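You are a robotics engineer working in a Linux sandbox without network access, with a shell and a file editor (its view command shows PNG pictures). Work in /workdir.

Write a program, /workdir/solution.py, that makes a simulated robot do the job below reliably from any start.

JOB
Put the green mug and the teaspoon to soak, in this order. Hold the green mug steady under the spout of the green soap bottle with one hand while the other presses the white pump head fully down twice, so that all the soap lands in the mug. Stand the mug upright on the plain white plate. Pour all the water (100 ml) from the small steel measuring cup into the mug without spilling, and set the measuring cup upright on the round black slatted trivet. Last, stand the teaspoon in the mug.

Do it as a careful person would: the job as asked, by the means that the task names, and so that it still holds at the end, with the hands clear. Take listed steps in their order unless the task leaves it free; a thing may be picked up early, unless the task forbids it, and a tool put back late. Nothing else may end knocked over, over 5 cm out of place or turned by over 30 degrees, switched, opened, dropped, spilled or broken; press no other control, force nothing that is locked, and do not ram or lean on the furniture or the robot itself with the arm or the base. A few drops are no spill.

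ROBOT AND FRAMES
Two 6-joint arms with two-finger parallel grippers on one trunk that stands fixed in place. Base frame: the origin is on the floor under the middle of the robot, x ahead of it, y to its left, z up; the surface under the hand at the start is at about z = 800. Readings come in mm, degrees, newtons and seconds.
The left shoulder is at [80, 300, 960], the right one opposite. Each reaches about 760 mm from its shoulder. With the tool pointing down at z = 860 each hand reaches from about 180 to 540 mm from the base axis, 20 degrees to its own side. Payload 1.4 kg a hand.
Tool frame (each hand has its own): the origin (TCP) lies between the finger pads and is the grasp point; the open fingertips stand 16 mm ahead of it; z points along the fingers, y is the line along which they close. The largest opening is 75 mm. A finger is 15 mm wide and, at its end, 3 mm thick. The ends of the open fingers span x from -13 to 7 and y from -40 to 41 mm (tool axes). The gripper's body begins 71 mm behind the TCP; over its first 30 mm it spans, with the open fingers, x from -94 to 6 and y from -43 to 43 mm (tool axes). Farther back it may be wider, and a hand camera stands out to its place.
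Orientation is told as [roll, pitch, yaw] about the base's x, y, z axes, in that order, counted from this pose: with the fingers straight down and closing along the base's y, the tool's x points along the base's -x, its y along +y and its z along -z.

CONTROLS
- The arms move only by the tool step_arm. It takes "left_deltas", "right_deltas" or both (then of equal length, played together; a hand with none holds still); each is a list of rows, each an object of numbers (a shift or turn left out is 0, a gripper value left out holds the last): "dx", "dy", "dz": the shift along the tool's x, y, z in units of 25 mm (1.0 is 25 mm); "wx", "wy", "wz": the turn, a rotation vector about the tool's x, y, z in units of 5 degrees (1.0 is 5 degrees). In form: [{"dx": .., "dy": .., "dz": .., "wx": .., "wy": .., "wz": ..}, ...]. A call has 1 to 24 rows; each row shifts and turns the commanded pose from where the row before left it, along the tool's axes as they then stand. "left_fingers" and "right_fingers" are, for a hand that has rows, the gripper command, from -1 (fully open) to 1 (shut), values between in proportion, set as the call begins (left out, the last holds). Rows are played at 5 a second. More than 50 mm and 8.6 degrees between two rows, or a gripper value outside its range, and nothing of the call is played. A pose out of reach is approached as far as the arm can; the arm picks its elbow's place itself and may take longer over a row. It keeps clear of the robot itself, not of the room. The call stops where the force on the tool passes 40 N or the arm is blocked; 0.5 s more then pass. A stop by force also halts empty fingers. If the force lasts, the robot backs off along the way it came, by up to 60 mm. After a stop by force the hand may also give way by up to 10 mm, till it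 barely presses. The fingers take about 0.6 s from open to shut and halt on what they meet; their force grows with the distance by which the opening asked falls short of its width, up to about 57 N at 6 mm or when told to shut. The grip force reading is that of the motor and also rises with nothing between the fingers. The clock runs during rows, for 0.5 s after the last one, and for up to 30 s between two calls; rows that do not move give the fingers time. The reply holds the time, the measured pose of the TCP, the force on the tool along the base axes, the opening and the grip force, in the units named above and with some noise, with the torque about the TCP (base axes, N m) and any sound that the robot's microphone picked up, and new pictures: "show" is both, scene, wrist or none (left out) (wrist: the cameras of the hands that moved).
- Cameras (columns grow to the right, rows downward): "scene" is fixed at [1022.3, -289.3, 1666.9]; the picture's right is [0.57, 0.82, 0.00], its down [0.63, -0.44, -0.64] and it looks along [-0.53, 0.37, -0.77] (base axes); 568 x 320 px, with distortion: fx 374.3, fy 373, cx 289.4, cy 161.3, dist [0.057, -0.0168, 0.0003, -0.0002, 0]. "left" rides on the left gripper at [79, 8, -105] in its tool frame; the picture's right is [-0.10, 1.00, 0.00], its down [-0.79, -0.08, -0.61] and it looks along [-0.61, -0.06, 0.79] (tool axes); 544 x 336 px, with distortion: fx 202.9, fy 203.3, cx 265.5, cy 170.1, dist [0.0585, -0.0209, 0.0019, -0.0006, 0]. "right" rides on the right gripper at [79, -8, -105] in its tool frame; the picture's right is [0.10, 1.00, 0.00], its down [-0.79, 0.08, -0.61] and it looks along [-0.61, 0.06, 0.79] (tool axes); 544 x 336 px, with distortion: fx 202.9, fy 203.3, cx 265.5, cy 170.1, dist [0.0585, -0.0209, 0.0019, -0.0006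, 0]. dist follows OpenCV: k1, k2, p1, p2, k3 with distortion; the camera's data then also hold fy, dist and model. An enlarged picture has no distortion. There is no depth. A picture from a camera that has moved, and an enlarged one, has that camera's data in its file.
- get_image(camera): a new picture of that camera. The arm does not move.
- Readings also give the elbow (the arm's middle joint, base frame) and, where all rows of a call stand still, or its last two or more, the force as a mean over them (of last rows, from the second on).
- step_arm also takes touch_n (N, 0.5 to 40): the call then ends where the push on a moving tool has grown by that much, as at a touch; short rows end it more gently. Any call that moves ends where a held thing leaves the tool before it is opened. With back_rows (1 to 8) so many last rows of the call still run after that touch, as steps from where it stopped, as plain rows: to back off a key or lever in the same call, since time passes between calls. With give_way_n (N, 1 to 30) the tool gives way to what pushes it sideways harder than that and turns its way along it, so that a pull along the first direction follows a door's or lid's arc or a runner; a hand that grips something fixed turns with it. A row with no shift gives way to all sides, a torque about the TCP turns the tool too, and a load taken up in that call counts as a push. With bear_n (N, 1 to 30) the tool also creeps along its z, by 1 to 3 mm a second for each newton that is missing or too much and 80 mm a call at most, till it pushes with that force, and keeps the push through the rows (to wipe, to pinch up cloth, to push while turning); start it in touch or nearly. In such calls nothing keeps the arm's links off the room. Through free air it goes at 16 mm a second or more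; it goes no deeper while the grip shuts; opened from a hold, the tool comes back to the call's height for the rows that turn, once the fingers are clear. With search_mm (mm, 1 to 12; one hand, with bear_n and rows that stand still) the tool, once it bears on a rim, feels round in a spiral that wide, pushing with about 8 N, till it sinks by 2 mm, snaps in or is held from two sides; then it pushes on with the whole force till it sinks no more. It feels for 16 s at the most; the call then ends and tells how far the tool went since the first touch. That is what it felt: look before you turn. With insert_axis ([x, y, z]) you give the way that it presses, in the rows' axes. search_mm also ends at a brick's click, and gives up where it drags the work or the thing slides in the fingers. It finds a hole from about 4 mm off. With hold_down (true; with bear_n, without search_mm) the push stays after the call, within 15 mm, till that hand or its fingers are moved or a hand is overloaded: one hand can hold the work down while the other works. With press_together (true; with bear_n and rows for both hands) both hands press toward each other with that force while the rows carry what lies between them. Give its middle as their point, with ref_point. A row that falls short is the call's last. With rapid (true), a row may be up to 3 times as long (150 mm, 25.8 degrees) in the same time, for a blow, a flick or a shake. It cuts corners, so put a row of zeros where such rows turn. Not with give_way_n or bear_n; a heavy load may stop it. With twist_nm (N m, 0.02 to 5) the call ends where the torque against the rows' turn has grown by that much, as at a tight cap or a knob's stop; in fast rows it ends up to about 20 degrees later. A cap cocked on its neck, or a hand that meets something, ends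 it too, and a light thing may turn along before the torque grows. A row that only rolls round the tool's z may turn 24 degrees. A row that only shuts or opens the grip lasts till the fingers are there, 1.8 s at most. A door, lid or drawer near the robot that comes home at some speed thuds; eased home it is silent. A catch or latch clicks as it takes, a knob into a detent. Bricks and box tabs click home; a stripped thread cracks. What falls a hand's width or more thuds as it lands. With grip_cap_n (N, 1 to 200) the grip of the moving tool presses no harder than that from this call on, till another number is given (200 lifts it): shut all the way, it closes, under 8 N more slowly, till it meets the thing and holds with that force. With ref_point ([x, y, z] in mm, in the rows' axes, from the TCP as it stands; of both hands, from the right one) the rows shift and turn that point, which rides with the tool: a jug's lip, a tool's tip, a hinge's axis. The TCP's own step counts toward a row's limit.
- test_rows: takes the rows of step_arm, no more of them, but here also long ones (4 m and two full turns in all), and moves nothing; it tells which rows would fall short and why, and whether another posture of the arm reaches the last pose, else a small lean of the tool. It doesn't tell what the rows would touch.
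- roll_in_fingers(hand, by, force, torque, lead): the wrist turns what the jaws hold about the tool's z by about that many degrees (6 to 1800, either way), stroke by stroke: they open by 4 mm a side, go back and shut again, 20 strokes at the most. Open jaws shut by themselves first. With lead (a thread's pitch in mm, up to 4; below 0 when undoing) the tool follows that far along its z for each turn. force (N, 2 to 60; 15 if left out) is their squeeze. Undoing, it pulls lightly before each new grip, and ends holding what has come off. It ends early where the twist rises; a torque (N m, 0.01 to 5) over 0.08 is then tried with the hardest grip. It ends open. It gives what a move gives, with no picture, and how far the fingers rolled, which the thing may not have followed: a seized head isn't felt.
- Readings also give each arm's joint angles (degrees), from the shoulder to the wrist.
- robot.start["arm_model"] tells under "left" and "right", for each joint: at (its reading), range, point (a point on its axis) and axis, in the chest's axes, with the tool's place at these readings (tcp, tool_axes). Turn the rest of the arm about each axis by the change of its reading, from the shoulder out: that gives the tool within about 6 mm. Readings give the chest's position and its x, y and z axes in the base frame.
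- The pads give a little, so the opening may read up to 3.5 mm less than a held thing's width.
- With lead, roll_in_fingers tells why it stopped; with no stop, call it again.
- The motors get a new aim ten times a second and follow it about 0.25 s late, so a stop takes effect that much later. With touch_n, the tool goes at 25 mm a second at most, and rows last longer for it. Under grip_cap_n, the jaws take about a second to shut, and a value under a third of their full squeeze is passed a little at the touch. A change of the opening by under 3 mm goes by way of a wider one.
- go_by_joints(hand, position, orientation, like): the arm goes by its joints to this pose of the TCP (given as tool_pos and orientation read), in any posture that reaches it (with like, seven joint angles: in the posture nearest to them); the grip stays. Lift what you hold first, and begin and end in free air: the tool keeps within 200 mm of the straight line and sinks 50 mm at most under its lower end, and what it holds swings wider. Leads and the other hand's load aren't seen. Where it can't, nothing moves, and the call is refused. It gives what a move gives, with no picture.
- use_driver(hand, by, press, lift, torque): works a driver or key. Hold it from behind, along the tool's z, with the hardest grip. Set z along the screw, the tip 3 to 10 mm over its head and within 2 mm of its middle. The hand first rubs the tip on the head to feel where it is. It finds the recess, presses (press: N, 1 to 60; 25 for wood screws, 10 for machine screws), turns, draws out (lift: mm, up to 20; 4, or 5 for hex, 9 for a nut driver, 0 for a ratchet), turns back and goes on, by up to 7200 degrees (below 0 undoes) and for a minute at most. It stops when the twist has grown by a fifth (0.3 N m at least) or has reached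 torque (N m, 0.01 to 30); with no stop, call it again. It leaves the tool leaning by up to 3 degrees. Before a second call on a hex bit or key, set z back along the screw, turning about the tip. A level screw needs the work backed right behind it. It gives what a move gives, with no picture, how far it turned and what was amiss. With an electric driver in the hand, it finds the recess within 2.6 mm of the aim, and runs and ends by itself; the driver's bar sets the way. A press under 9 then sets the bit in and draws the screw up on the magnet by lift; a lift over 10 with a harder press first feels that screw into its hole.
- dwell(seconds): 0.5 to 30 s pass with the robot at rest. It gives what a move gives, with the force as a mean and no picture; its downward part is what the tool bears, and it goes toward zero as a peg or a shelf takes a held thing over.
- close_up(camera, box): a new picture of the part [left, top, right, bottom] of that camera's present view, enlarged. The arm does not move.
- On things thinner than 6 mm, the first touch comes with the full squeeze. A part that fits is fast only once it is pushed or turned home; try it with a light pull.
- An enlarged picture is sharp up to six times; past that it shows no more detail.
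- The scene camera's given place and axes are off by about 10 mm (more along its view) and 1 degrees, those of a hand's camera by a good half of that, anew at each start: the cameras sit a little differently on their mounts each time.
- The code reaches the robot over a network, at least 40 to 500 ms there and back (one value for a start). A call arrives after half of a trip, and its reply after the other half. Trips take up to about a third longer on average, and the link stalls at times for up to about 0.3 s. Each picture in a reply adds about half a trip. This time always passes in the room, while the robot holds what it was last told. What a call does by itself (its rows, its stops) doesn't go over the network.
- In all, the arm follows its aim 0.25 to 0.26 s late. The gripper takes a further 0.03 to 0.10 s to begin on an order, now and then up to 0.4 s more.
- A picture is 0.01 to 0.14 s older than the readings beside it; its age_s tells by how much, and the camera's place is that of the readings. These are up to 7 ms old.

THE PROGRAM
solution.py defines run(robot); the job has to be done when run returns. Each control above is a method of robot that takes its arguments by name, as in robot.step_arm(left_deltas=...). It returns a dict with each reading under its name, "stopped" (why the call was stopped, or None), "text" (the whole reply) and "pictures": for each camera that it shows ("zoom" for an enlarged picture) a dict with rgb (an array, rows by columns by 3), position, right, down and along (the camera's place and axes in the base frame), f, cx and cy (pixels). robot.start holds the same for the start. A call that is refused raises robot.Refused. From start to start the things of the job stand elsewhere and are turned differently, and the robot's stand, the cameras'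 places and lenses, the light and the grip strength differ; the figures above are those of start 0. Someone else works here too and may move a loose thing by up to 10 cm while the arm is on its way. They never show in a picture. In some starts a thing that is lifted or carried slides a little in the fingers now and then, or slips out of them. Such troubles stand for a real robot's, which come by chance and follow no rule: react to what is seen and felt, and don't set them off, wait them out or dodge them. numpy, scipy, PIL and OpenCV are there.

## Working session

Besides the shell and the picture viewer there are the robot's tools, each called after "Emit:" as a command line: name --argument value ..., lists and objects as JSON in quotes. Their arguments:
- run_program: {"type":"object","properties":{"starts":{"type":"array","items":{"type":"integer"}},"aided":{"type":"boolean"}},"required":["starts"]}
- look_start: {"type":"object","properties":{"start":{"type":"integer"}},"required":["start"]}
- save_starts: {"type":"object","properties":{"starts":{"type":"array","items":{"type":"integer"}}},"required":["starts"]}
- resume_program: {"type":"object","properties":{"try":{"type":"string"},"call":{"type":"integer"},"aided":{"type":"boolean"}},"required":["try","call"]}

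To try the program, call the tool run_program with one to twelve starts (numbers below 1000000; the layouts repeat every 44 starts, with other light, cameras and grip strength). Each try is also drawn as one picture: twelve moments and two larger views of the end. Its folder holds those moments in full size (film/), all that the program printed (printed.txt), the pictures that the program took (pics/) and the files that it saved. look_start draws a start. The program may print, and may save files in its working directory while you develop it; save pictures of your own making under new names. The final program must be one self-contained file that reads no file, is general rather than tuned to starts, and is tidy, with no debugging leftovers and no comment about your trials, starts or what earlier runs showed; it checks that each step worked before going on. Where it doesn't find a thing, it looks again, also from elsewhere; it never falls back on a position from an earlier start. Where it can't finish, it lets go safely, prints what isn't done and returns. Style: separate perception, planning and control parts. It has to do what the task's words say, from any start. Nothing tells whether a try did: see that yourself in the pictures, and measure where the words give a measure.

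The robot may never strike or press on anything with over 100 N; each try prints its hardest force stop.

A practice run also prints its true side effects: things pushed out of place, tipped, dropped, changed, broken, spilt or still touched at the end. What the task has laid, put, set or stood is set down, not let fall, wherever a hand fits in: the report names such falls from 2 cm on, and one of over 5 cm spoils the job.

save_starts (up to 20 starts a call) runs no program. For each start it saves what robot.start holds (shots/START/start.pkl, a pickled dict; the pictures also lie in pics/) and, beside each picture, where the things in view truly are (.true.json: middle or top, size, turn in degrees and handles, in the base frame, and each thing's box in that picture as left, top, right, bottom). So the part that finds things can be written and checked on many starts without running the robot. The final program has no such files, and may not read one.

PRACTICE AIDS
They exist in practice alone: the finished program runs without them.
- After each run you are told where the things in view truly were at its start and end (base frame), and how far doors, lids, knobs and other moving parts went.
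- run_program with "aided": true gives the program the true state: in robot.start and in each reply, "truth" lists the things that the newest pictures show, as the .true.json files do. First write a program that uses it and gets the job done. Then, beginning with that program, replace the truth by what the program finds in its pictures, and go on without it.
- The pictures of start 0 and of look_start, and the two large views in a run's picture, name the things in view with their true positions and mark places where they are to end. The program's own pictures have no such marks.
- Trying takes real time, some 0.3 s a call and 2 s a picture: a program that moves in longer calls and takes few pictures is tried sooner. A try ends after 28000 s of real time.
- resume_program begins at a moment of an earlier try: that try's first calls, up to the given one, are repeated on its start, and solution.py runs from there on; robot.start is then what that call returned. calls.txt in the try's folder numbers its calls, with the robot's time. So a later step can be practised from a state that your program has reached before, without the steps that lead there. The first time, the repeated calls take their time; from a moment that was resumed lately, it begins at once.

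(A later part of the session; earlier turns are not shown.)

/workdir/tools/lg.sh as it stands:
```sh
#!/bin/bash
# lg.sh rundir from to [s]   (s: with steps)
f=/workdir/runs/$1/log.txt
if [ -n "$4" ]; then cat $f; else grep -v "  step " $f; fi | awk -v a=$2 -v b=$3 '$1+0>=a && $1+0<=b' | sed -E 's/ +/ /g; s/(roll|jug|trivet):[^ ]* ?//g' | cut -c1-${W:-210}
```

```bash
cd /workdir && for d in runs/032_start*; do s=${d##*start}; grep -h "RES" $d/log.txt | sed -E "s/^ *([0-9]+)\.[0-9] RES/$s \1/; s/ +/ /g; s/along //; s/head /h/; s/tilt ([0-9]+) slope /t\1 sl/; s/skew /sk/; s/two /two/" | cut -c1-150; done
```

```text
0 138 48 h180 t43 sl-12 sk20 two0 | ok w 1.8 err[2 5 4] y8 tilt 18/76 | lay the spoon is no longer in the fingers
0 200 72 h180 t0 sl5 sk0 two1 | the fingers missed the spoon w 26.0 err[31 11 0] y-27 tilt 0/18
0 255 48 h0 t0 sl-12 sk0 two1 | ok w 5.2 err[ 0 2 -1] y0 tilt 16/18 | lay the spoon is no longer in the fingers
0 337 86 h0 t15 sl-3 sk-20 two0 | ok w 1.5 err[1 0 0] y-1 tilt 93/94 | lay the spoon has been moved
0 421 86 h180 t43 sl-6 sk-10 two1 | ok w 0.8 err[-2 4 -3] y-2 tilt 83/81 | lay the spoon has been moved
0 476 86 h180 t30 sl6 sk20 two1 | ok w 0.8 err[-4 3 -2] y1 tilt 81/83 | laid err[-1 3 0] y0 tilt 0/13
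0 538 48 h180 t30 sl-12 sk-20 two0 | ok w 4.8 err[-1 5 -3] y-2 tilt 27/41 | laid err[2 1 0] y0 tilt 0/5
1 135 86 h180 t43 sl6 sk10 two0 | ok w 7.0 err[1 4 2] y1 tilt 6/2 | laid err[-2 -4 0] y1 tilt 0/5
1 196 86 h0 t30 sl-6 sk-20 two1 | ok w 1.2 err[1 1 2] y0 tilt 100/98 | laid err[-1 6 0] y-1 tilt 0/18
1 255 48 h0 t15 sl-24 sk-20 two1 | ok w 5.2 err[-1 5 2] y4 tilt 19/21 | laid err[-1 1 0] y1 tilt 0/5
1 320 48 h0 t30 sl24 sk-20 two0 | ok w 1.8 err[0 1 1] y-9 tilt 17/67 | lay the spoon has been moved
1 380 48 h0 t15 sl12 sk-10 two1 | ok w 2.0 err[-4 -2 -2] y-9 tilt 12/81 | laid err[-4 4 0] y0 tilt 0/0
1 432 48 h0 t15 sl-24 sk20 two1 | ok w 2.0 err[-8 -2 -1] y11 tilt 21/67 | lay the spoon has been moved
1 482 48 h0 t43 sl0 sk20 two1 | ok w 2.0 err[ 1 -3 -2] y9 tilt 9/90 | lay the spoon has been moved
15 168 86 h0 t43 sl-6 sk0 two1 | ok w 6.8 err[ 3 -3 1] y0 tilt 5/7 | laid err[1 4 0] y0 tilt 0/0
15 233 86 h0 t15 sl6 sk20 two0 | ok w 1.3 err[-1 6 -2] y0 tilt 101/93 | laid err[ 3 -7 0] y1 tilt 0/18
15 307 48 h0 t0 sl0 sk-20 two1 | ok w 1.9 err[-2 -1 -3] y-16 tilt 4/91 | lay the spoon has been moved
15 391 72 h180 t30 sl0 sk20 two1 | ok w 1.7 err[ 4 -1 -1] y-3 tilt 87/85 | laid err[ 1 -3 0] y0 tilt 0/18
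15 441 86 h180 t30 sl-6 sk10 two0 | ok w 6.7 err[ 3 -2 -3] y5 tilt 6/4 | laid err[ 1 -3 0] y0 tilt 0/13
15 533 48 h180 t0 sl12 sk20 two0 | ok w 4.8 err[ 2 -3 1] y2 tilt 28/24 | laid err[2 1 0] y1 tilt 0/13
15 611 48 h180 t30 sl12 sk0 two1 | ok w 4.6 err[2 0 0] y1 tilt 11/14 | laid err[ 2 -2 0] y0 tilt 0/5
16 172 48 h180 t30 sl24 sk-20 two0 | ok w 1.8 err[ 3 3 -1] y-7 tilt 14/68 | lay the spoon has been moved
16 219 48 h0 t43 sl24 sk-20 two1 | the left arm was stopped: stopped in row 1 (left hand): the force on the tool passed its limit at 40 N (the reading
16 270 72 h180 t0 sl9 sk-10 two0 | the right arm was stopped: stopped in row 8 (right hand): the held thing left the tool; the commanded pose is now t
16 375 48 h180 t0 sl0 sk0 two1 | ok w 4.6 err[-2 0 -2] y0 tilt 7/17 | laid err[0 0 0] y0 tilt 0/18
16 476 48 h0 t43 sl-24 sk20 two1 | ok w 1.6 err[-5 -1 2] y10 tilt 24/63 | lay the spoon has been moved
16 551 48 h0 t30 sl24 sk20 two1 | ok w 4.6 err[-1 -3 5] y1 tilt 44/48 | laid err[1 0 0] y0 tilt 0/0
16 614 72 h0 t43 sl9 sk10 two0 | ok w 5.8 err[0 0 0] y0 tilt 3/8 | laid err[ 0 -1 0] y0 tilt 0/18
2 153 48 h0 t0 sl12 sk0 two1 | ok w 5.6 err[-1 -3 1] y0 tilt 13/13 | laid err[-2 -3 0] y0 tilt 0/0
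2 195 48 h0 t15 sl12 sk20 two0 | ok w 5.0 err[-3 -3 3] y4 tilt 15/37 | lay there is no place for the spoon
21 165 72 h0 t43 sl4 sk20 two0 | ok w 1.4 err[7 3 7] y6 tilt 90/90 | laid err[ 4 -8 0] y6 tilt 0/18
21 257 48 h0 t0 sl-12 sk-20 two1 | ok w 2.0 err[5 1 4] y-3 tilt 27/104 | lay the spoon has been moved
21 335 48 h0 t15 sl-24 sk-20 two1 | ok w 1.8 err[ 3 -1 -1] y3 tilt 14/63 | lay the spoon has been moved
21 428 86 h180 t30 sl-6 sk0 two0 | ok w 0.9 err[ 7 -2 5] y0 tilt 83/84 | laid err[ 5 -1 0] y0 tilt 0/13
21 493 48 h180 t43 sl-24 sk10 two1 | ok w 4.7 err[ 3 3 -5] y7 tilt 11/7 | laid err[4 0 0] y0 tilt 0/18
21 556 48 h180 t15 sl-24 sk20 two0 | ok w 1.6 err[ 8 4 -3] y7 tilt 24/63 | lay the spoon has been moved
21 643 48 h0 t0 sl24 sk20 two1 | ok w 2.0 err[5 3 0] y5 tilt 28/111 | lay the spoon has been moved
23 132 48 h0 t15 sl24 sk-10 two1 | ok w 4.9 err[1 0 1] y0 tilt 10/3 | laid err[ 2 -1 0] y1 tilt 0/13
23 190 48 h0 t0 sl24 sk-20 two1 | ok w 1.9 err[ 5 -1 2] y-2 tilt 28/68 | laid err[1 3 0] y-2 tilt 0/7
23 236 86 h0 t30 sl6 sk-10 two1 | ok w 1.1 err[-2 -2 -2] y1 tilt 79/89 | laid err[-1 0 0] y-2 tilt 0/18
23 287 72 h0 t0 sl9 sk20 two0 | ok w 6.5 err[1 1 0] y0 tilt 10/3 | laid err[ 1 -1 0] y0 tilt 0/5
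23 336 86 h0 t15 sl3 sk10 two1 | ok w 7.3 err[ 1 -1 0] y0 tilt 0/2 | laid err[1 6 0] y0 tilt 0/0
23 395 72 h180 t30 sl-9 sk-20 two1 | ok w 6.2 err[3 2 5] y2 tilt 11/3 | laid err[2 0 0] y0 tilt 0/13
23 445 48 h180 t15 sl12 sk-20 two0 | ok w 4.6 err[-5 11 -8] y-10 tilt 26/16 | laid err[ 1 -3 0] y0 tilt 0/13
25 149 86 h180 t0 sl6 sk20 two0 | ok w 1.5 err[-4 11 20] y-16 tilt 94/91 | lay the left arm was stopped: stopped in row 1 (left hand): the force on th
25 165 48 h0 t0 sl0 sk-20 two0 | the spoon has been moved w 26.5 err[-6 4 0] y-1 tilt 0/18
25 242 86 h180 t15 sl3 sk-20 two1 | ok w 1.7 err[-6 4 2] y0 tilt 89/88 | laid err[-5 2 0] y0 tilt 0/13
25 310 48 h180 t0 sl24 sk10 two1 | ok w 4.8 err[-5 3 1] y0 tilt 27/21 | laid err[-7 3 0] y0 tilt 0/5
25 386 72 h180 t30 sl9 sk-20 two1 | ok w 1.7 err[-3 -1 3] y-11 tilt 94/84 | lay the spoon has been moved
25 466 86 h0 t15 sl-6 sk20 two0 | ok w 1.3 err[-6 5 -1] y3 tilt 95/82 | laid err[-7 2 0] y1 tilt 0/0
25 510 72 h0 t30 sl9 sk20 two1 | the right arm was stopped: stopped in row 7 (right hand): the held thing left the tool; the commanded pose is now the
26 136 48 h0 t0 sl-12 sk0 two0 | ok w 5.2 err[ 0 -5 2] y0 tilt 4/5 | laid err[-4 -2 0] y0 tilt 0/13
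26 191 48 h0 t30 sl-24 sk20 two1 | ok w 1.8 err[ 2 -7 -2] y11 tilt 29/63 | lay the spoon has been moved
26 239 72 h0 t30 sl5 sk0 two1 | ok w 6.2 err[-1 -5 1] y0 tilt 4/3 | laid err[-2 -4 0] y0 tilt 0/5
26 281 86 h0 t0 sl3 sk-20 two0 | ok w 1.5 err[-5 -3 -2] y-2 tilt 87/89 | lay the spoon has been moved
26 357 72 h180 t30 sl0 sk10 two1 | ok w 5.8 err[-4 -5 -1] y0 tilt 12/24 | lay the spoon has been moved
26 430 48 h0 t15 sl24 sk20 two1 | ok w 5.0 err[-2 -3 0] y0 tilt 33/39 | laid err[-4 -3 0] y-1 tilt 0/18
26 473 86 h0 t15 sl3 sk-20 two0 | ok w 1.2 err[-6 -3 -8] y-2 tilt 87/89 | laid err[-5 -3 0] y-2 tilt 0/18
3 130 48 h180 t0 sl24 sk20 two0 | ok w 1.9 err[ 0 -3 1] y-3 tilt 19/68 | lay the spoon has been moved
3 186 72 h180 t30 sl-9 sk-20 two0 | ok w 1.3 err[-6 9 -3] y0 tilt 81/78 | laid err[-1 1 0] y0 tilt 0/13
3 254 48 h180 t0 sl-24 sk20 two1 | ok w 1.9 err[1 4 0] y10 tilt 23/65 | laid err[-4 5 0] y3 tilt 0/13
3 325 72 h0 t30 sl-4 sk20 two0 | ok w 1.7 err[-3 7 -1] y1 tilt 85/82 | laid err[-2 -5 0] y1 tilt 0/13
3 385 48 h180 t30 sl0 sk-10 two0 | ok w 4.9 err[1 0 2] y2 tilt 10/8 | laid err[2 3 0] y0 tilt 0/0
3 453 72 h0 t43 sl-9 sk20 two0 | ok w 1.5 err[2 3 0] y1 tilt 78/78 | lay the spoon has been moved
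3 523 72 h0 t0 sl4 sk-20 two0 | ok w 1.7 err[-1 2 -7] y-1 tilt 89/88 | lay the spoon has been moved
5 137 48 h0 t30 sl-24 sk0 two1 | ok w 4.6 err[ 4 -1 0] y0 tilt 19/20 | laid err[4 0 0] y-1 tilt 0/0
5 188 86 h0 t15 sl-3 sk20 two1 | ok w 1.3 err[ 1 2 -3] y0 tilt 89/83 | laid err[1 1 0] y1 tilt 0/13
5 250 48 h0 t15 sl-12 sk20 two1 | ok w 2.0 err[9 1 2] y5 tilt 12/74 | laid err[6 2 0] y1 tilt 0/13
5 314 72 h180 t0 sl9 sk0 two0 | ok w 6.3 err[2 1 0] y-1 tilt 9/12 | laid err[3 1 0] y0 tilt 0/5
5 380 48 h0 t30 sl24 sk20 two0 | ok w 4.6 err[ 8 -10 -7] y-4 tilt 7/7 | lay the spoon has been moved
5 434 48 h0 t30 sl-12 sk-20 two1 | ok w 1.7 err[ 2 2 -4] y-6 tilt 9/104 | lay the spoon has been moved
5 484 86 h0 t43 sl-3 sk10 two0 | ok w 1.3 err[ 4 -5 -10] y10 tilt 91/84 | lay the spoon has been moved
6 136 48 h0 t0 sl24 sk-10 two0 | ok w 2.0 err[ 0 1 -2] y-2 tilt 18/68 | lay the spoon has been moved
6 188 48 h0 t15 sl24 sk10 two0 | ok w 1.6 err[-2 4 2] y-5 tilt 29/67 | lay the spoon has been moved
6 233 48 h0 t15 sl-24 sk-20 two0 | ok w 4.8 err[0 2 2] y1 tilt 18/23 | laid err[-2 2 0] y0 tilt 0/5
6 281 72 h0 t30 sl-9 sk20 two0 | ok w 1.6 err[-5 4 -2] y0 tilt 74/78 | laid err[3 2 0] y1 tilt 0/18
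6 293 86 h0 t0 sl6 sk10 two0 | the spoon has been moved w 26.4 err[-5 17 0] y13 tilt 0/18
6 353 72 h0 t0 sl9 sk-10 two0 | ok w 1.6 err[-5 1 0] y-1 tilt 89/83 | laid err[-1 1 0] y0 tilt 0/0
6 407 72 h0 t30 sl-9 sk20 two0 | ok w 1.4 err[-2 6 1] y0 tilt 77/78 | laid err[-4 -3 0] y2 tilt 0/18
```

```bash
cd /workdir && grep -H "MOVED" runs/032_start*/log.txt | grep -v -E "teaspoon|spatula" | sed 's/runs.032_start//; s/.log.txt//' | head -30; echo; W=190 tools/lg.sh 032_start16 196 220 s; echo; W=190 tools/lg.sh 032_start25 118 150 s
```

```text
15: 259.6 MOVED mug [-31.   4.   0.] -24.0
21: 197.7 MOVED soap bottle [0. 2. 0.] -4.0
23: 256.5 MOVED mug [ 10. -61.   0.] -49.0
25: 329.6 MOVED mug [-20. -79.   0.] -2.0
3: 268.2 MOVED mug [62. -8.  0.] 1.0

 196.2 view 31 left bottle:0.63/0.9/0 mug:?0.37/0.9/7 spoon:0.67/1.0/0 
 196.2 view 32 scene bottle:0.74/0.6/0 mug:0.85/1.0/0 cup:0.76/1.0/0 spoon:0.76/1.0/0 
 196.2 check left {'spoon': True} | spoon err[1 0 0] y0 tilt 0/5
 199.6 step l 4 [300. -51.7 858.8] w 25.6 F [ 1.8 -0.1 2.8] 
 200.9 step l 2 [300.5 -51.3 859.2] w 25.6 F [ 1.8 -2.5 -0.3] 
 202.3 step l 2 [298.8 -50.1 859.2] w 25.6 F [ 0. -0.1 -1.5] 
 204.0 step l 4 [300.1 -52.7 862.4] w 25.6 F [ 0.2 0.1 -2.6] 
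 204.0 settled left miss 1.5 W -0.2
 205.4 view 33 left bottle:0.59/0.9/1 mug:?0.38/1.0/7 spoon:0.70/1.0/0 
 205.4 view 34 scene bottle:0.75/0.6/0 mug:0.85/1.0/0 cup:0.74/1.0/0 spoon:0.72/1.0/0 
 205.4 check left {'spoon': True} | spoon err[1 0 0] y0 tilt 0/5
 209.4 step l 7 [299.9 -51.8 827.5] w 25.6 F [ 0.3 -0.6 2.9] 
 209.4 settled left miss 1.8 W -0.0
 210.8 view 35 left bottle:0.59/0.9/0 mug:0.67/0.9/5 spoon:?0.31/0.8/0,?0.29/0.8/0 
 210.8 view 36 scene bottle:0.75/0.6/0 mug:0.83/1.0/0 cup:0.75/1.0/0 spoon:0.60/0.9/0 
 210.8 check left {'spoon': None} | spoon err[ 1 -1 0] y0 tilt 0/5
 214.3 step l 4 [300.4 -51.4 827.7] w 25.6 F [-0.1 -0.9 1.4] 
 215.6 step l 2 [301.1 -50.9 827.8] w 25.6 F [-1.1 0.2 -3. ] 
 215.6 settled left miss 2.0 W -0.5
 217.9 step l 7 [301.2 -49.9 826.4] w 25.6 F [-3. 3.7 12.9] 
 219.1 step l 6 [300.1 -51.6 825.8] w 12.6 F [ 0.1 -0.2 0.5] stopped in row 1 (left hand): the force on the tool passed its limit at 40 N (the readings are from after the stop); the commande
 219.1 TROUBLE the left arm was stopped: stopped in row 1 (left hand): the force on the tool passed its limit at 40 N (the readings are from after the stop); the commanded pose is now the me
 219.1 RES along 48 head 0 tilt 43 slope 24 skew -20 two 1 | the left arm was stopped: stopped in row 1 (left hand): the force on the tool passed its limit at 40 N (the readings are from aft
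 219.1 RECOVER 36

 119.4 step l 20 [557.7 296.7 901.4] w 1.5 F [-6.6 0.4 -2.9] 
 124.4 step l 21 [515.1 263.3 876.6] w 1.5 F [ 0.1 -0.4 0.9] 
 129.3 step l 21 [517.2 208.4 860. ] w 1.5 F [ 1.8 -0.1 1.2] 
 129.3 BROUGHT spoon Station () 243 1.6
 130.6 view 22 left bottle:?0.86/0.3/1,?0.85/0.3/0 cup:0.84/0.8/4 
 130.6 view 23 scene bottle:0.76/0.7/0 mug:0.87/0.9/0 spoon:?0.24/0.7/8,?0.54/0.8/15 
 130.6 check left {'spoon': None} | spoon err[-14 0 21] y-20 tilt 89/95
 133.7 step l 5 [520. 207.5 850.1] w 1.5 F [ 2.4 -0.6 4.7] 
 135.3 step l 4 [520.5 209.7 844.6] w 1.5 F [-3. 1. 4.2] 
 136.4 step l 2 [520.3 208.6 842.9] w 1.5 F [0.8 1.3 3.2] 
 136.4 settled left miss 1.9 W -2.7
 137.7 view 24 left bottle:?0.88/0.2/5,?0.91/0.2/1 cup:0.87/0.8/1 
 137.7 view 25 scene bottle:0.78/0.8/0 mug:0.87/0.9/0 spoon:0.40/0.7/11 
 137.7 check left {'spoon': None} | spoon err[-4 -4 9] y-3 tilt 87/94
 140.9 step l 6 [521.4 208.6 819.3] w 1.5 F [1.2 0.7 4. ] 
 142.1 step l 2 [521.2 208.6 818.7] w 1.5 F [2.8 0.5 4.4] 
 143.2 step l 2 [520.8 208.5 818.7] w 1.5 F [ 7.8 -1.1 3.8] 
 144.4 step l 2 [519.4 208.6 818.1] w 1.5 F [-4.7 1.7 3.4] 
 144.4 settled left miss 1.1 W -3.0
 146.7 step l 8 [520.2 208.1 817.5] w 1.5 F [-0.4 1.7 9.8] 
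 147.9 step l 2 [520.3 208.2 817.6] w 1.5 F [-1.6 0.1 9.2] 
 149.0 MOVED teaspoon [ 6. -1. -3.] 12.0
 149.0 step l 6 [517.2 210.1 815. ] w 17.4 F [ 3.1 -1.2 1.1] stopped in row 1 (left hand): the force on the tool passed its limit at 40 N (the readings are from after the stop); the commande
 149.0 TROUBLE the left arm was stopped: stopped in row 1 (left hand): the force on the tool passed its limit at 40 N (the readings are from after the stop); the commanded pose is now the me
 149.0 RES along 86 head 180 tilt 0 slope 6 skew 20 two 0 | ok w 1.5 err[-4 11 20] y-16 tilt 94/91 | lay the left arm was stopped: stopped in row 1 (left hand): the force on the tool passed 
 149.0 RECOVER 25
```

```bash
cd /workdir && W=190 tools/lg.sh 032_start21 165 215 s; echo; W=190 tools/lg.sh 032_start2 175 200 s
```

```text
 165.5 view 26 left bottle:0.63/0.6/1 plate:0.59/0.7/1 spoon:0.42/0.8/2 
 165.5 view 27 scene bottle:0.54/1.0/0 plate:?0.88/0.4/1,?0.88/0.4/0 mug:0.61/0.8/0 spoon:0.72/0.5/11 
 165.5 check left {'spoon': True} | spoon err[ 4 -8 0] y6 tilt 0/18
 165.5 RES along 72 head 0 tilt 43 slope 4 skew 20 two 0 | ok w 1.4 err[7 3 7] y6 tilt 90/90 | laid err[ 4 -8 0] y6 tilt 0/18
 165.5 route left 2 m26 gaps [40.1 60. ] to [ 39. -33.7 100.5 68.2 -2.9 -2.9]
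 172.7 step l 22 [ 261.8 414.3 1115. ] w 25.6 F [ 1.8 -1.3 -1. ] 
 174.6 step l 5 [ 229.1 430.8 1129.5] w 25.6 F [ 1.8 -0.6 2.9] 
 176.8 step r 6 [ 229.7 -428.8 1129.5] w 25.6 F [ 0.9 -0.3 1.7] 
 176.8 route right 1 m26 gaps [60. 33.6] to [ 24.6 48.6 63.4 80.3 -2.2 -76.7]
 180.7 step r 15 [ 430.5 -170. 933.7] w 25.6 F [-3.6 -1.7 -0.3] 
 182.0 view 28 right bottle:0.77/0.7/0 plate:0.78/0.8/1 spoon:0.61/0.5/2 
 182.0 view 29 scene bottle:?0.26/1.0/0,?0.30/1.0/2 plate:?0.76/0.4/0,?0.77/0.4/0 spoon:?0.23/0.5/3,0.76/0.4/5 
 182.0 check right {'spoon': True} | spoon err[ 3 -4 0] y-2 tilt 0/18
 185.9 step r 6 [414. -98.9 866.4] w 25.6 F [2.1 0.7 0.8] 
 185.9 PICK spoon right 16 [0. 0. 0.] [-11.9 2.1 -19.9]
 187.5 view 30 right bottle:0.73/0.5/1 plate:0.69/0.7/1 spoon:0.79/0.8/2 
 187.5 view 31 scene bottle:?0.36/1.0/0,?0.40/1.0/0 plate:?0.80/0.3/3,?0.80/0.3/0 spoon:0.71/0.8/0 
 187.5 check right {'spoon': True} | spoon err[ 4 -2 0] y0 tilt 0/18
 191.1 step r 6 [411.7 -92.8 855.5] w 25.6 F [3.8 0.5 0.2] 
 192.8 step r 4 [411.7 -92.2 859.1] w 25.6 F [-0.5 -0.2 -1.9] 
 192.8 settled right miss 1.2 W -0.9
 194.2 view 32 right bottle:0.76/0.5/1 plate:0.68/0.6/0 spoon:0.81/0.7/0 
 194.2 view 33 scene bottle:?0.40/1.0/0,?0.38/1.0/0 plate:?0.81/0.3/3,?0.80/0.3/0 spoon:0.69/0.7/0 
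 194.2 check right {'spoon': True} | spoon err[ 4 -1 -1] y0 tilt 0/18
 197.7 MOVED soap bottle [0. 2. 0.] -4.0
 197.7 step r 6 [414.5 -90.5 832.3] w 25.6 F [-1.6 -1.1 2.3] 
 199.4 step r 4 [407.5 -94.5 820.7] w 25.6 F [-3.1 -2.3 1. ] 
 201.1 step r 4 [411.1 -93.2 822.6] w 25.6 F [-1.2 -0.7 -1.6] 
 202.4 step r 2 [411.2 -91.7 821.7] w 25.6 F [ 4.5 1.6 -1.3] 
 202.4 settled right miss 4.7 W 0.5
 203.7 view 34 right plate:0.64/0.5/0 spoon:0.69/0.8/0 
 203.7 find scene bottle False 0.30/1.0 err[ 7 -4 -1] y0 tilt 0/0
 203.7 view 35 scene bottle:F0.24/1.0/2,?0.30/1.0/1 plate:?0.79/0.3/2,?0.79/0.3/0 spoon:0.54/0.5/0 
 203.7 check right {'spoon': True} | spoon err[ 4 -1 0] y0 tilt 0/18
 206.8 step r 2 [409.6 -92.2 822.3] w 25.6 F [ 3. 1.3 -1.1] 
 208.1 step r 2 [410.9 -92.4 826.3] w 25.6 F [-0.6 -1.4 -2.6] 
 208.1 settled right miss 1.0 W -0.8
 210.4 step r 7 [414.7 -92.2 819.5] w 25.6 F [-5.8 -3.1 4.6] 
 212.6 step r 6 [414.4 -92.2 818.7] w 12.4 F [-1.8 -0.8 3.5] 
 214.7 MOVED teaspoon [0. 1. 3.] -12.0
 214.7 step r 6 [414.2 -92.6 817.7] w 2.0 F [-0.7 -1. 3.1] 

 176.1 view 32 right cup:0.77/0.7/0 spoon:0.68/0.8/0 
 176.1 view 33 scene cup:0.88/1.0/0 spoon:0.77/0.9/0 
 176.1 check right {'spoon': True} | spoon err[-3 -2 0] y0 tilt 0/0
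 179.2 step r 6 [392.6 111. 830.3] w 26.0 F [2.1 1.3 0.7] 
 179.2 settled right miss 2.0 W -0.7
 180.4 view 34 right cup:0.62/0.6/0 spoon:0.69/0.7/1 
 180.4 view 35 scene cup:0.89/1.0/0 spoon:0.65/0.7/1 
 180.4 check right {'spoon': True} | spoon err[-3 -2 0] y0 tilt 0/0
 182.7 step r 2 [391.6 111.1 829.6] w 26.0 F [-1.6 -2.6 0.4] 
 182.7 settled right miss 0.9 W -0.2
 184.8 step r 6 [390.1 110.5 824.3] w 26.0 F [0.6 0. 5.3] 
 187.0 MOVED teaspoon [-1. 0. 1.] 17.0
 187.0 step r 6 [390. 109.9 822.7] w 5.0 F [0.2 0.2 4.9] 
 189.0 step r 6 [390.8 111.3 825.5] w 5.0 F [-3.3 -4.5 -1.2] 
 191.4 step r 8 [389.5 108.9 865.8] w 5.0 F [ 3. 3.9 -0.8] 
 192.7 hold [36, 37] None [47.] err[-3 -3 2] y2 tilt 14/37
 195.1 view 38 right spoon:0.53/0.6/2,0.74/0.4/10,?0.31/0.6/0,?0.42/0.6/0 bottle:?0.75/0.3/0 cup:0.79/0.8/1 
 195.1 view 39 scene cup:0.90/1.0/0 spoon:0.75/0.5/1 
 195.1 check right {'spoon': None} | spoon err[-3 -3 3] y4 tilt 15/37
 195.1 BROUGHT spoon Station () None inf
 195.1 TROUBLE there is no place for the spoon
 195.1 RES along 48 head 0 tilt 15 slope 12 skew 20 two 0 | ok w 5.0 err[-3 -3 3] y4 tilt 15/37 | lay there is no place for the spoon
 195.1 RECOVER 39
 195.1 BROUGHT spoon Station () None inf
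 195.1 TROUBLE there is no place for the spoon
 195.1 cpu 29.792633003
```

```bash
cd /workdir && W=150 tools/lg.sh 032_start0 116 200 s | grep -v -E "settled|route" | head -75
```

```text
 116.6 MOVED teaspoon [-4. 0. 4.] 10.0
 116.6 step l 6 [628.4 198.8 815.6] w 1.8 F [-3.9 -1.1 3.6] 
 118.7 step l 7 [629. 198.3 816.6] w 1.8 F [ 3.8 -0.3 -0.5] 
 121.0 step l 8 [627.9 198.8 859.7] w 1.8 F [-0.4 -0.6 -2. ] 
 122.2 hold [17, 18] None [46.] err[3 6 4] y8 tilt 16/76
 124.3 view 19 left spoon:?0.37/0.3/0,0.50/0.7/2,?0.34/0.3/0,?0.54/1.0/12 plate:?0.41/0.3/2 mug:F0.26/0.7/5 cup:0.68/0.7/0 
 124.3 view 20 scene bottle:0.65/1.0/0 mug:0.67/0.9/0 cup:0.87/0.9/0 spoon:0.51/0.7/2 
 124.3 check left {'spoon': None} | spoon err[2 5 4] y8 tilt 18/76
 128.9 step l 11 [658. 181.5 976.2] w 0.0 F [-8.3 0.2 -3.2] 
 131.6 step l 10 [ 640. 57.1 1071.8] w 0.0 F [10.9 -1.9 2.8] 
 134.5 step l 11 [ 475.3 -22.3 1019.7] w 0.0 F [ 5.7 -2.4 0.9] 
 138.3 step l 15 [415.6 -5.6 887.3] w 0.0 F [3.3 0.4 5.3] 
 138.3 TROUBLE the spoon is no longer in the fingers
 138.3 RES along 48 head 180 tilt 43 slope -12 skew 20 two 0 | ok w 1.8 err[2 5 4] y8 tilt 18/76 | lay the spoon is no longer in the fingers
 138.3 RECOVER 20
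 140.4 step l 6 [407.8 -0.7 876.6] w 20.0 F [-0.8 1. 0.7] 
 142.8 step l 8 [401.9 3.6 923.1] w 20.0 F [ 0.6 0.1 -1.7] 
 147.9 step l 21 [ 229. 430.6 1131.3] w 20.0 F [-0.2 1.5 2.7] 
 147.9 find scene spoon True 0.77/1.0 err[2 2 0] y0 tilt 0/5
 147.9 look_at [403.1 -12.4 800. ]
 154.8 step r 9 [ 366.6 -330. 1100.6] w 20.2 F [-1.8 -0.3 -3.9] 
 158.1 step r 13 [404.9 -71.2 898. ] w 20.2 F [-0.8 -0.9 2.4] 
 159.3 view 21 right spoon:0.80/1.0/0,0.76/1.0/1 plate:0.45/0.8/0 mug:0.84/1.0/1 cup:0.84/0.6/0 
 163.2 step r 12 [ 390.3 -290.9 1080.6] w 20.2 F [ 0.2 -0.2 -2.4] 
 166.0 step r 10 [ 230.5 -428.7 1128.9] w 20.2 F [ 1.4 -0.8 1.5] 
 168.2 step l 6 [ 228.7 430.4 1131.8] w 26.0 F [-0.6 1.5 -1.1] 
 172.8 step l 19 [409.5 121.7 922.7] w 26.0 F [-5.1 3.1 -1.6] 
 174.0 view 22 left bottle:0.73/0.6/0 plate:?0.70/0.3/0,?0.71/0.3/0 mug:0.58/0.5/0 cup:0.78/0.9/0 spoon:0.76/0.8/0 
 174.0 view 23 scene bottle:0.66/0.9/0 plate:0.87/0.6/0 mug:0.73/0.9/0 cup:0.87/1.0/0 spoon:0.85/1.0/0 
 174.0 check left {'spoon': True} | spoon err[1 1 0] y0 tilt 0/5
 177.1 step l 6 [378.5 55.5 867.1] w 26.0 F [-3.2 3.9 0.9] 
 177.1 PICK spoon left 4 [0. 0. 0.] [ 4.5 -0. 0. ]
 178.3 view 24 left mug:0.66/0.9/0 spoon:0.84/0.8/1 
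 178.3 view 25 scene bottle:0.69/0.9/0 plate:0.89/0.6/0 mug:0.70/0.9/0 cup:0.87/1.0/0 spoon:0.68/1.0/0 
 178.3 check left {'spoon': True} | spoon err[1 0 0] y0 tilt 0/5
 180.9 step l 4 [378.1 52.2 858.5] w 26.0 F [0.2 0.6 1.8] 
 182.1 view 26 left mug:0.61/0.8/0 spoon:0.76/0.8/0 
 182.1 view 27 scene bottle:0.66/0.9/0 plate:0.90/0.6/0 mug:0.75/0.9/0 cup:0.86/1.0/0 spoon:0.69/1.0/0 
 182.1 check left {'spoon': True} | spoon err[1 0 0] y0 tilt 0/5
 185.1 step l 6 [377.9 52.3 825.9] w 26.0 F [-3.1 2.5 2.1] 
 186.4 view 28 left mug:?0.51/0.3/0,?0.53/0.3/0 spoon:0.68/0.8/0 
 186.4 view 29 scene bottle:0.68/0.9/0 plate:0.89/0.6/0 mug:0.74/0.9/0 cup:0.86/1.0/0 spoon:?0.37/0.5/1,0.60/0.8/2 
 186.4 check left {'spoon': True} | spoon err[13 3 0] y-7 tilt 0/5
 189.6 step l 6 [393.1 55.6 827.2] w 26.0 F [-4.9 2.8 -0.2] 
 191.5 step l 6 [396. 55.1 823.8] w 26.0 F [-2.2 0. 5.7] 
 193.7 step l 6 [393. 55.4 823.9] w 13.0 F [ 2.3 -2.1 6.1] 
 195.8 step l 6 [392.1 55.7 816.8] w 0.0 F [ 0. -0.9 3.8] 
 197.9 MOVED teaspoon [-20. -8. 0.] 20.0
 197.9 step l 6 [380.4 53.6 818.8] w 25.8 F [-0.6 -2.1 5. ] 
```

```bash
cd /workdir && W=150 tools/lg.sh 032_start0 232 256 s | grep -v -E "settled|route|view"; echo;  W=150 tools/lg.sh 032_start16 260 271 s | grep -v -E "settled|route|view"; echo; W=150 tools/lg.sh 032_start25 500 511 s | grep -v -E "settled|route|view"
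```

```text
 233.7 step r 6 [352.9 31.3 826.7] w 26.2 F [0.3 0.5 1.8] 
 235.0 check right {'spoon': True} | spoon err[ 0 2 -1] y-1 tilt 1/18
 237.3 step r 2 [353.8 31.1 826.4] w 26.2 F [ 0.4 -0.3 0.3] 
 239.3 step r 6 [352.3 29.8 821.4] w 26.2 F [1.7 2.4 7.1] 
 241.4 step r 6 [350.7 28. 819.7] w 13.2 F [-0.4 -0.8 5.1] 
 243.6 step r 6 [352. 28.4 819.1] w 5.2 F [0.8 1.4 5.8] 
 245.5 step r 6 [353.7 29.7 823.5] w 5.2 F [-1.4 -1.5 -1.4] 
 247.9 step r 8 [353.6 29.8 863.5] w 5.2 F [ 0.1 -0.1 -3.5] 
 249.1 hold [39, 40] None [73.] err[2 1 1] y0 tilt 16/18
 251.3 check right {'spoon': True} | spoon err[ 0 2 -1] y0 tilt 16/18
 255.3 step r 11 [397.9 5.8 868.9] w 0.0 F [-0.2 -0.1 0. ] 
 255.3 TROUBLE the spoon is no longer in the fingers
 255.3 RES along 48 head 0 tilt 0 slope -12 skew 0 two 1 | ok w 5.2 err[ 0 2 -1] y0 tilt 16/18 | lay the spoon is no longer in the fingers
 255.3 RECOVER 42

 261.6 step r 2 [306.4 -72.5 823.8] w 25.8 F [-0.9 -1.7 1.8] 
 263.5 step r 5 [305.2 -72.1 819.1] w 25.6 F [1. 1.9 5.7] 
 265.8 MOVED teaspoon [-2. 0. 0.] -6.0
 265.8 step r 6 [302.3 -72.8 817.6] w 5.8 F [-0.4 0.5 6.1] 
 268.0 step r 6 [303.9 -73.4 819.1] w 5.8 F [ 0.1 -0.4 -1.7] 
 270.6 step r 8 [306.4 -72. 864.8] w 0.0 F [0.1 0.6 0.2] stopped in row 8 (right hand): the held thing left the tool; the commanded pose is now the me
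 270.6 TROUBLE the right arm was stopped: stopped in row 8 (right hand): the held thing left the tool; the commanded pose is now the measured one
 270.6 RES along 72 head 180 tilt 0 slope 9 skew -10 two 0 | the right arm was stopped: stopped in row 8 (right hand): the held thing left the tool; t
 270.6 RECOVER 44

 500.0 step r 4 [437.2 113.4 826. ] w 25.6 F [-6.3 -7.9 0.4] 
 501.9 step r 6 [435.9 112.1 819.6] w 25.8 F [2.7 3.2 6.9] 
 504.1 step r 6 [436.3 110.9 818.8] w 12.6 F [ 0.2 -0.6 4.2] 
 506.2 MOVED teaspoon [-3. -9. 0.] 23.0
 506.2 step r 6 [437.6 112.5 819.7] w 5.9 F [-3.5 -2.8 3.7] 
 508.4 step r 7 [437.3 112.7 821.1] w 5.9 F [-1.6 -3.1 -0.5] 
 510.5 step r 8 [437.9 112.6 851.4] w 0.0 F [-0.9 0.2 -0.2] stopped in row 7 (right hand): the held thing left the tool; the commanded pose is now the
 510.5 TROUBLE the right arm was stopped: stopped in row 7 (right hand): the held thing left the tool; the commanded pose is now the measured one
 510.5 RES along 72 head 0 tilt 30 slope 9 skew 20 two 1 | the right arm was stopped: stopped in row 7 (right hand): the held thing left the tool; the
 510.5 RECOVER 103
```

```bash
cd /workdir && for d in runs/032_start*; do awk -v s=${d##*start} '/RES.*has been moved/{f=1;next} f&&/check/{print s,$1,$(NF-1),$NF;f=0}' $d/log.txt; done | awk '{printf "%s:%s ",$1,$4}'; echo; grep -h "MOVED teaspoon" runs/032_start*/log.txt | sed 's/\[ */[/' | awk '{gsub(/[\[\]]/,""); d=sqrt($4*$4+$5*$5); if (d>12) print}' | head -30
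```

```text
0:0/13 0:0/0 1:0/18 1:0/13 15:0/18 16:0/5 16:0/13 21:0/13 21:0/13 21:0/13 25:0/18 25:0/13 26:0/13 26:0/18 26:0/13 3:0/5 3:0/18 5:0/18 5:0/13 6:0/5 6:0/5 6:0/18 
 197.9 MOVED teaspoon -20.  -8.   0. 20.0
 305.3 MOVED teaspoon -17.  -2.   4. -13.0
 334.2 MOVED teaspoon 17.  2. -4. 4.0
 417.6 MOVED teaspoon -3. -18.  -3. -4.0
 445.8 MOVED teaspoon 10. 15.  4. 32.0
 472.8 MOVED teaspoon 1. 17. -4. 3.0
 193.4 MOVED teaspoon 11. -5. -3. 6.0
 230.0 MOVED teaspoon -13.   6.  -3. -7.0
 105.8 MOVED teaspoon -18.  -4.   4. 31.0
 238.6 MOVED teaspoon 5. 12. -3. 8.0
 470.4 MOVED teaspoon 3. -16.  -4. 3.0
 149.1 MOVED teaspoon -11. -16.   3. -31.0
 155.9 MOVED teaspoon 15.  0.  6. 5.0
 185.1 MOVED teaspoon 2. 12. -6. -9.0
```

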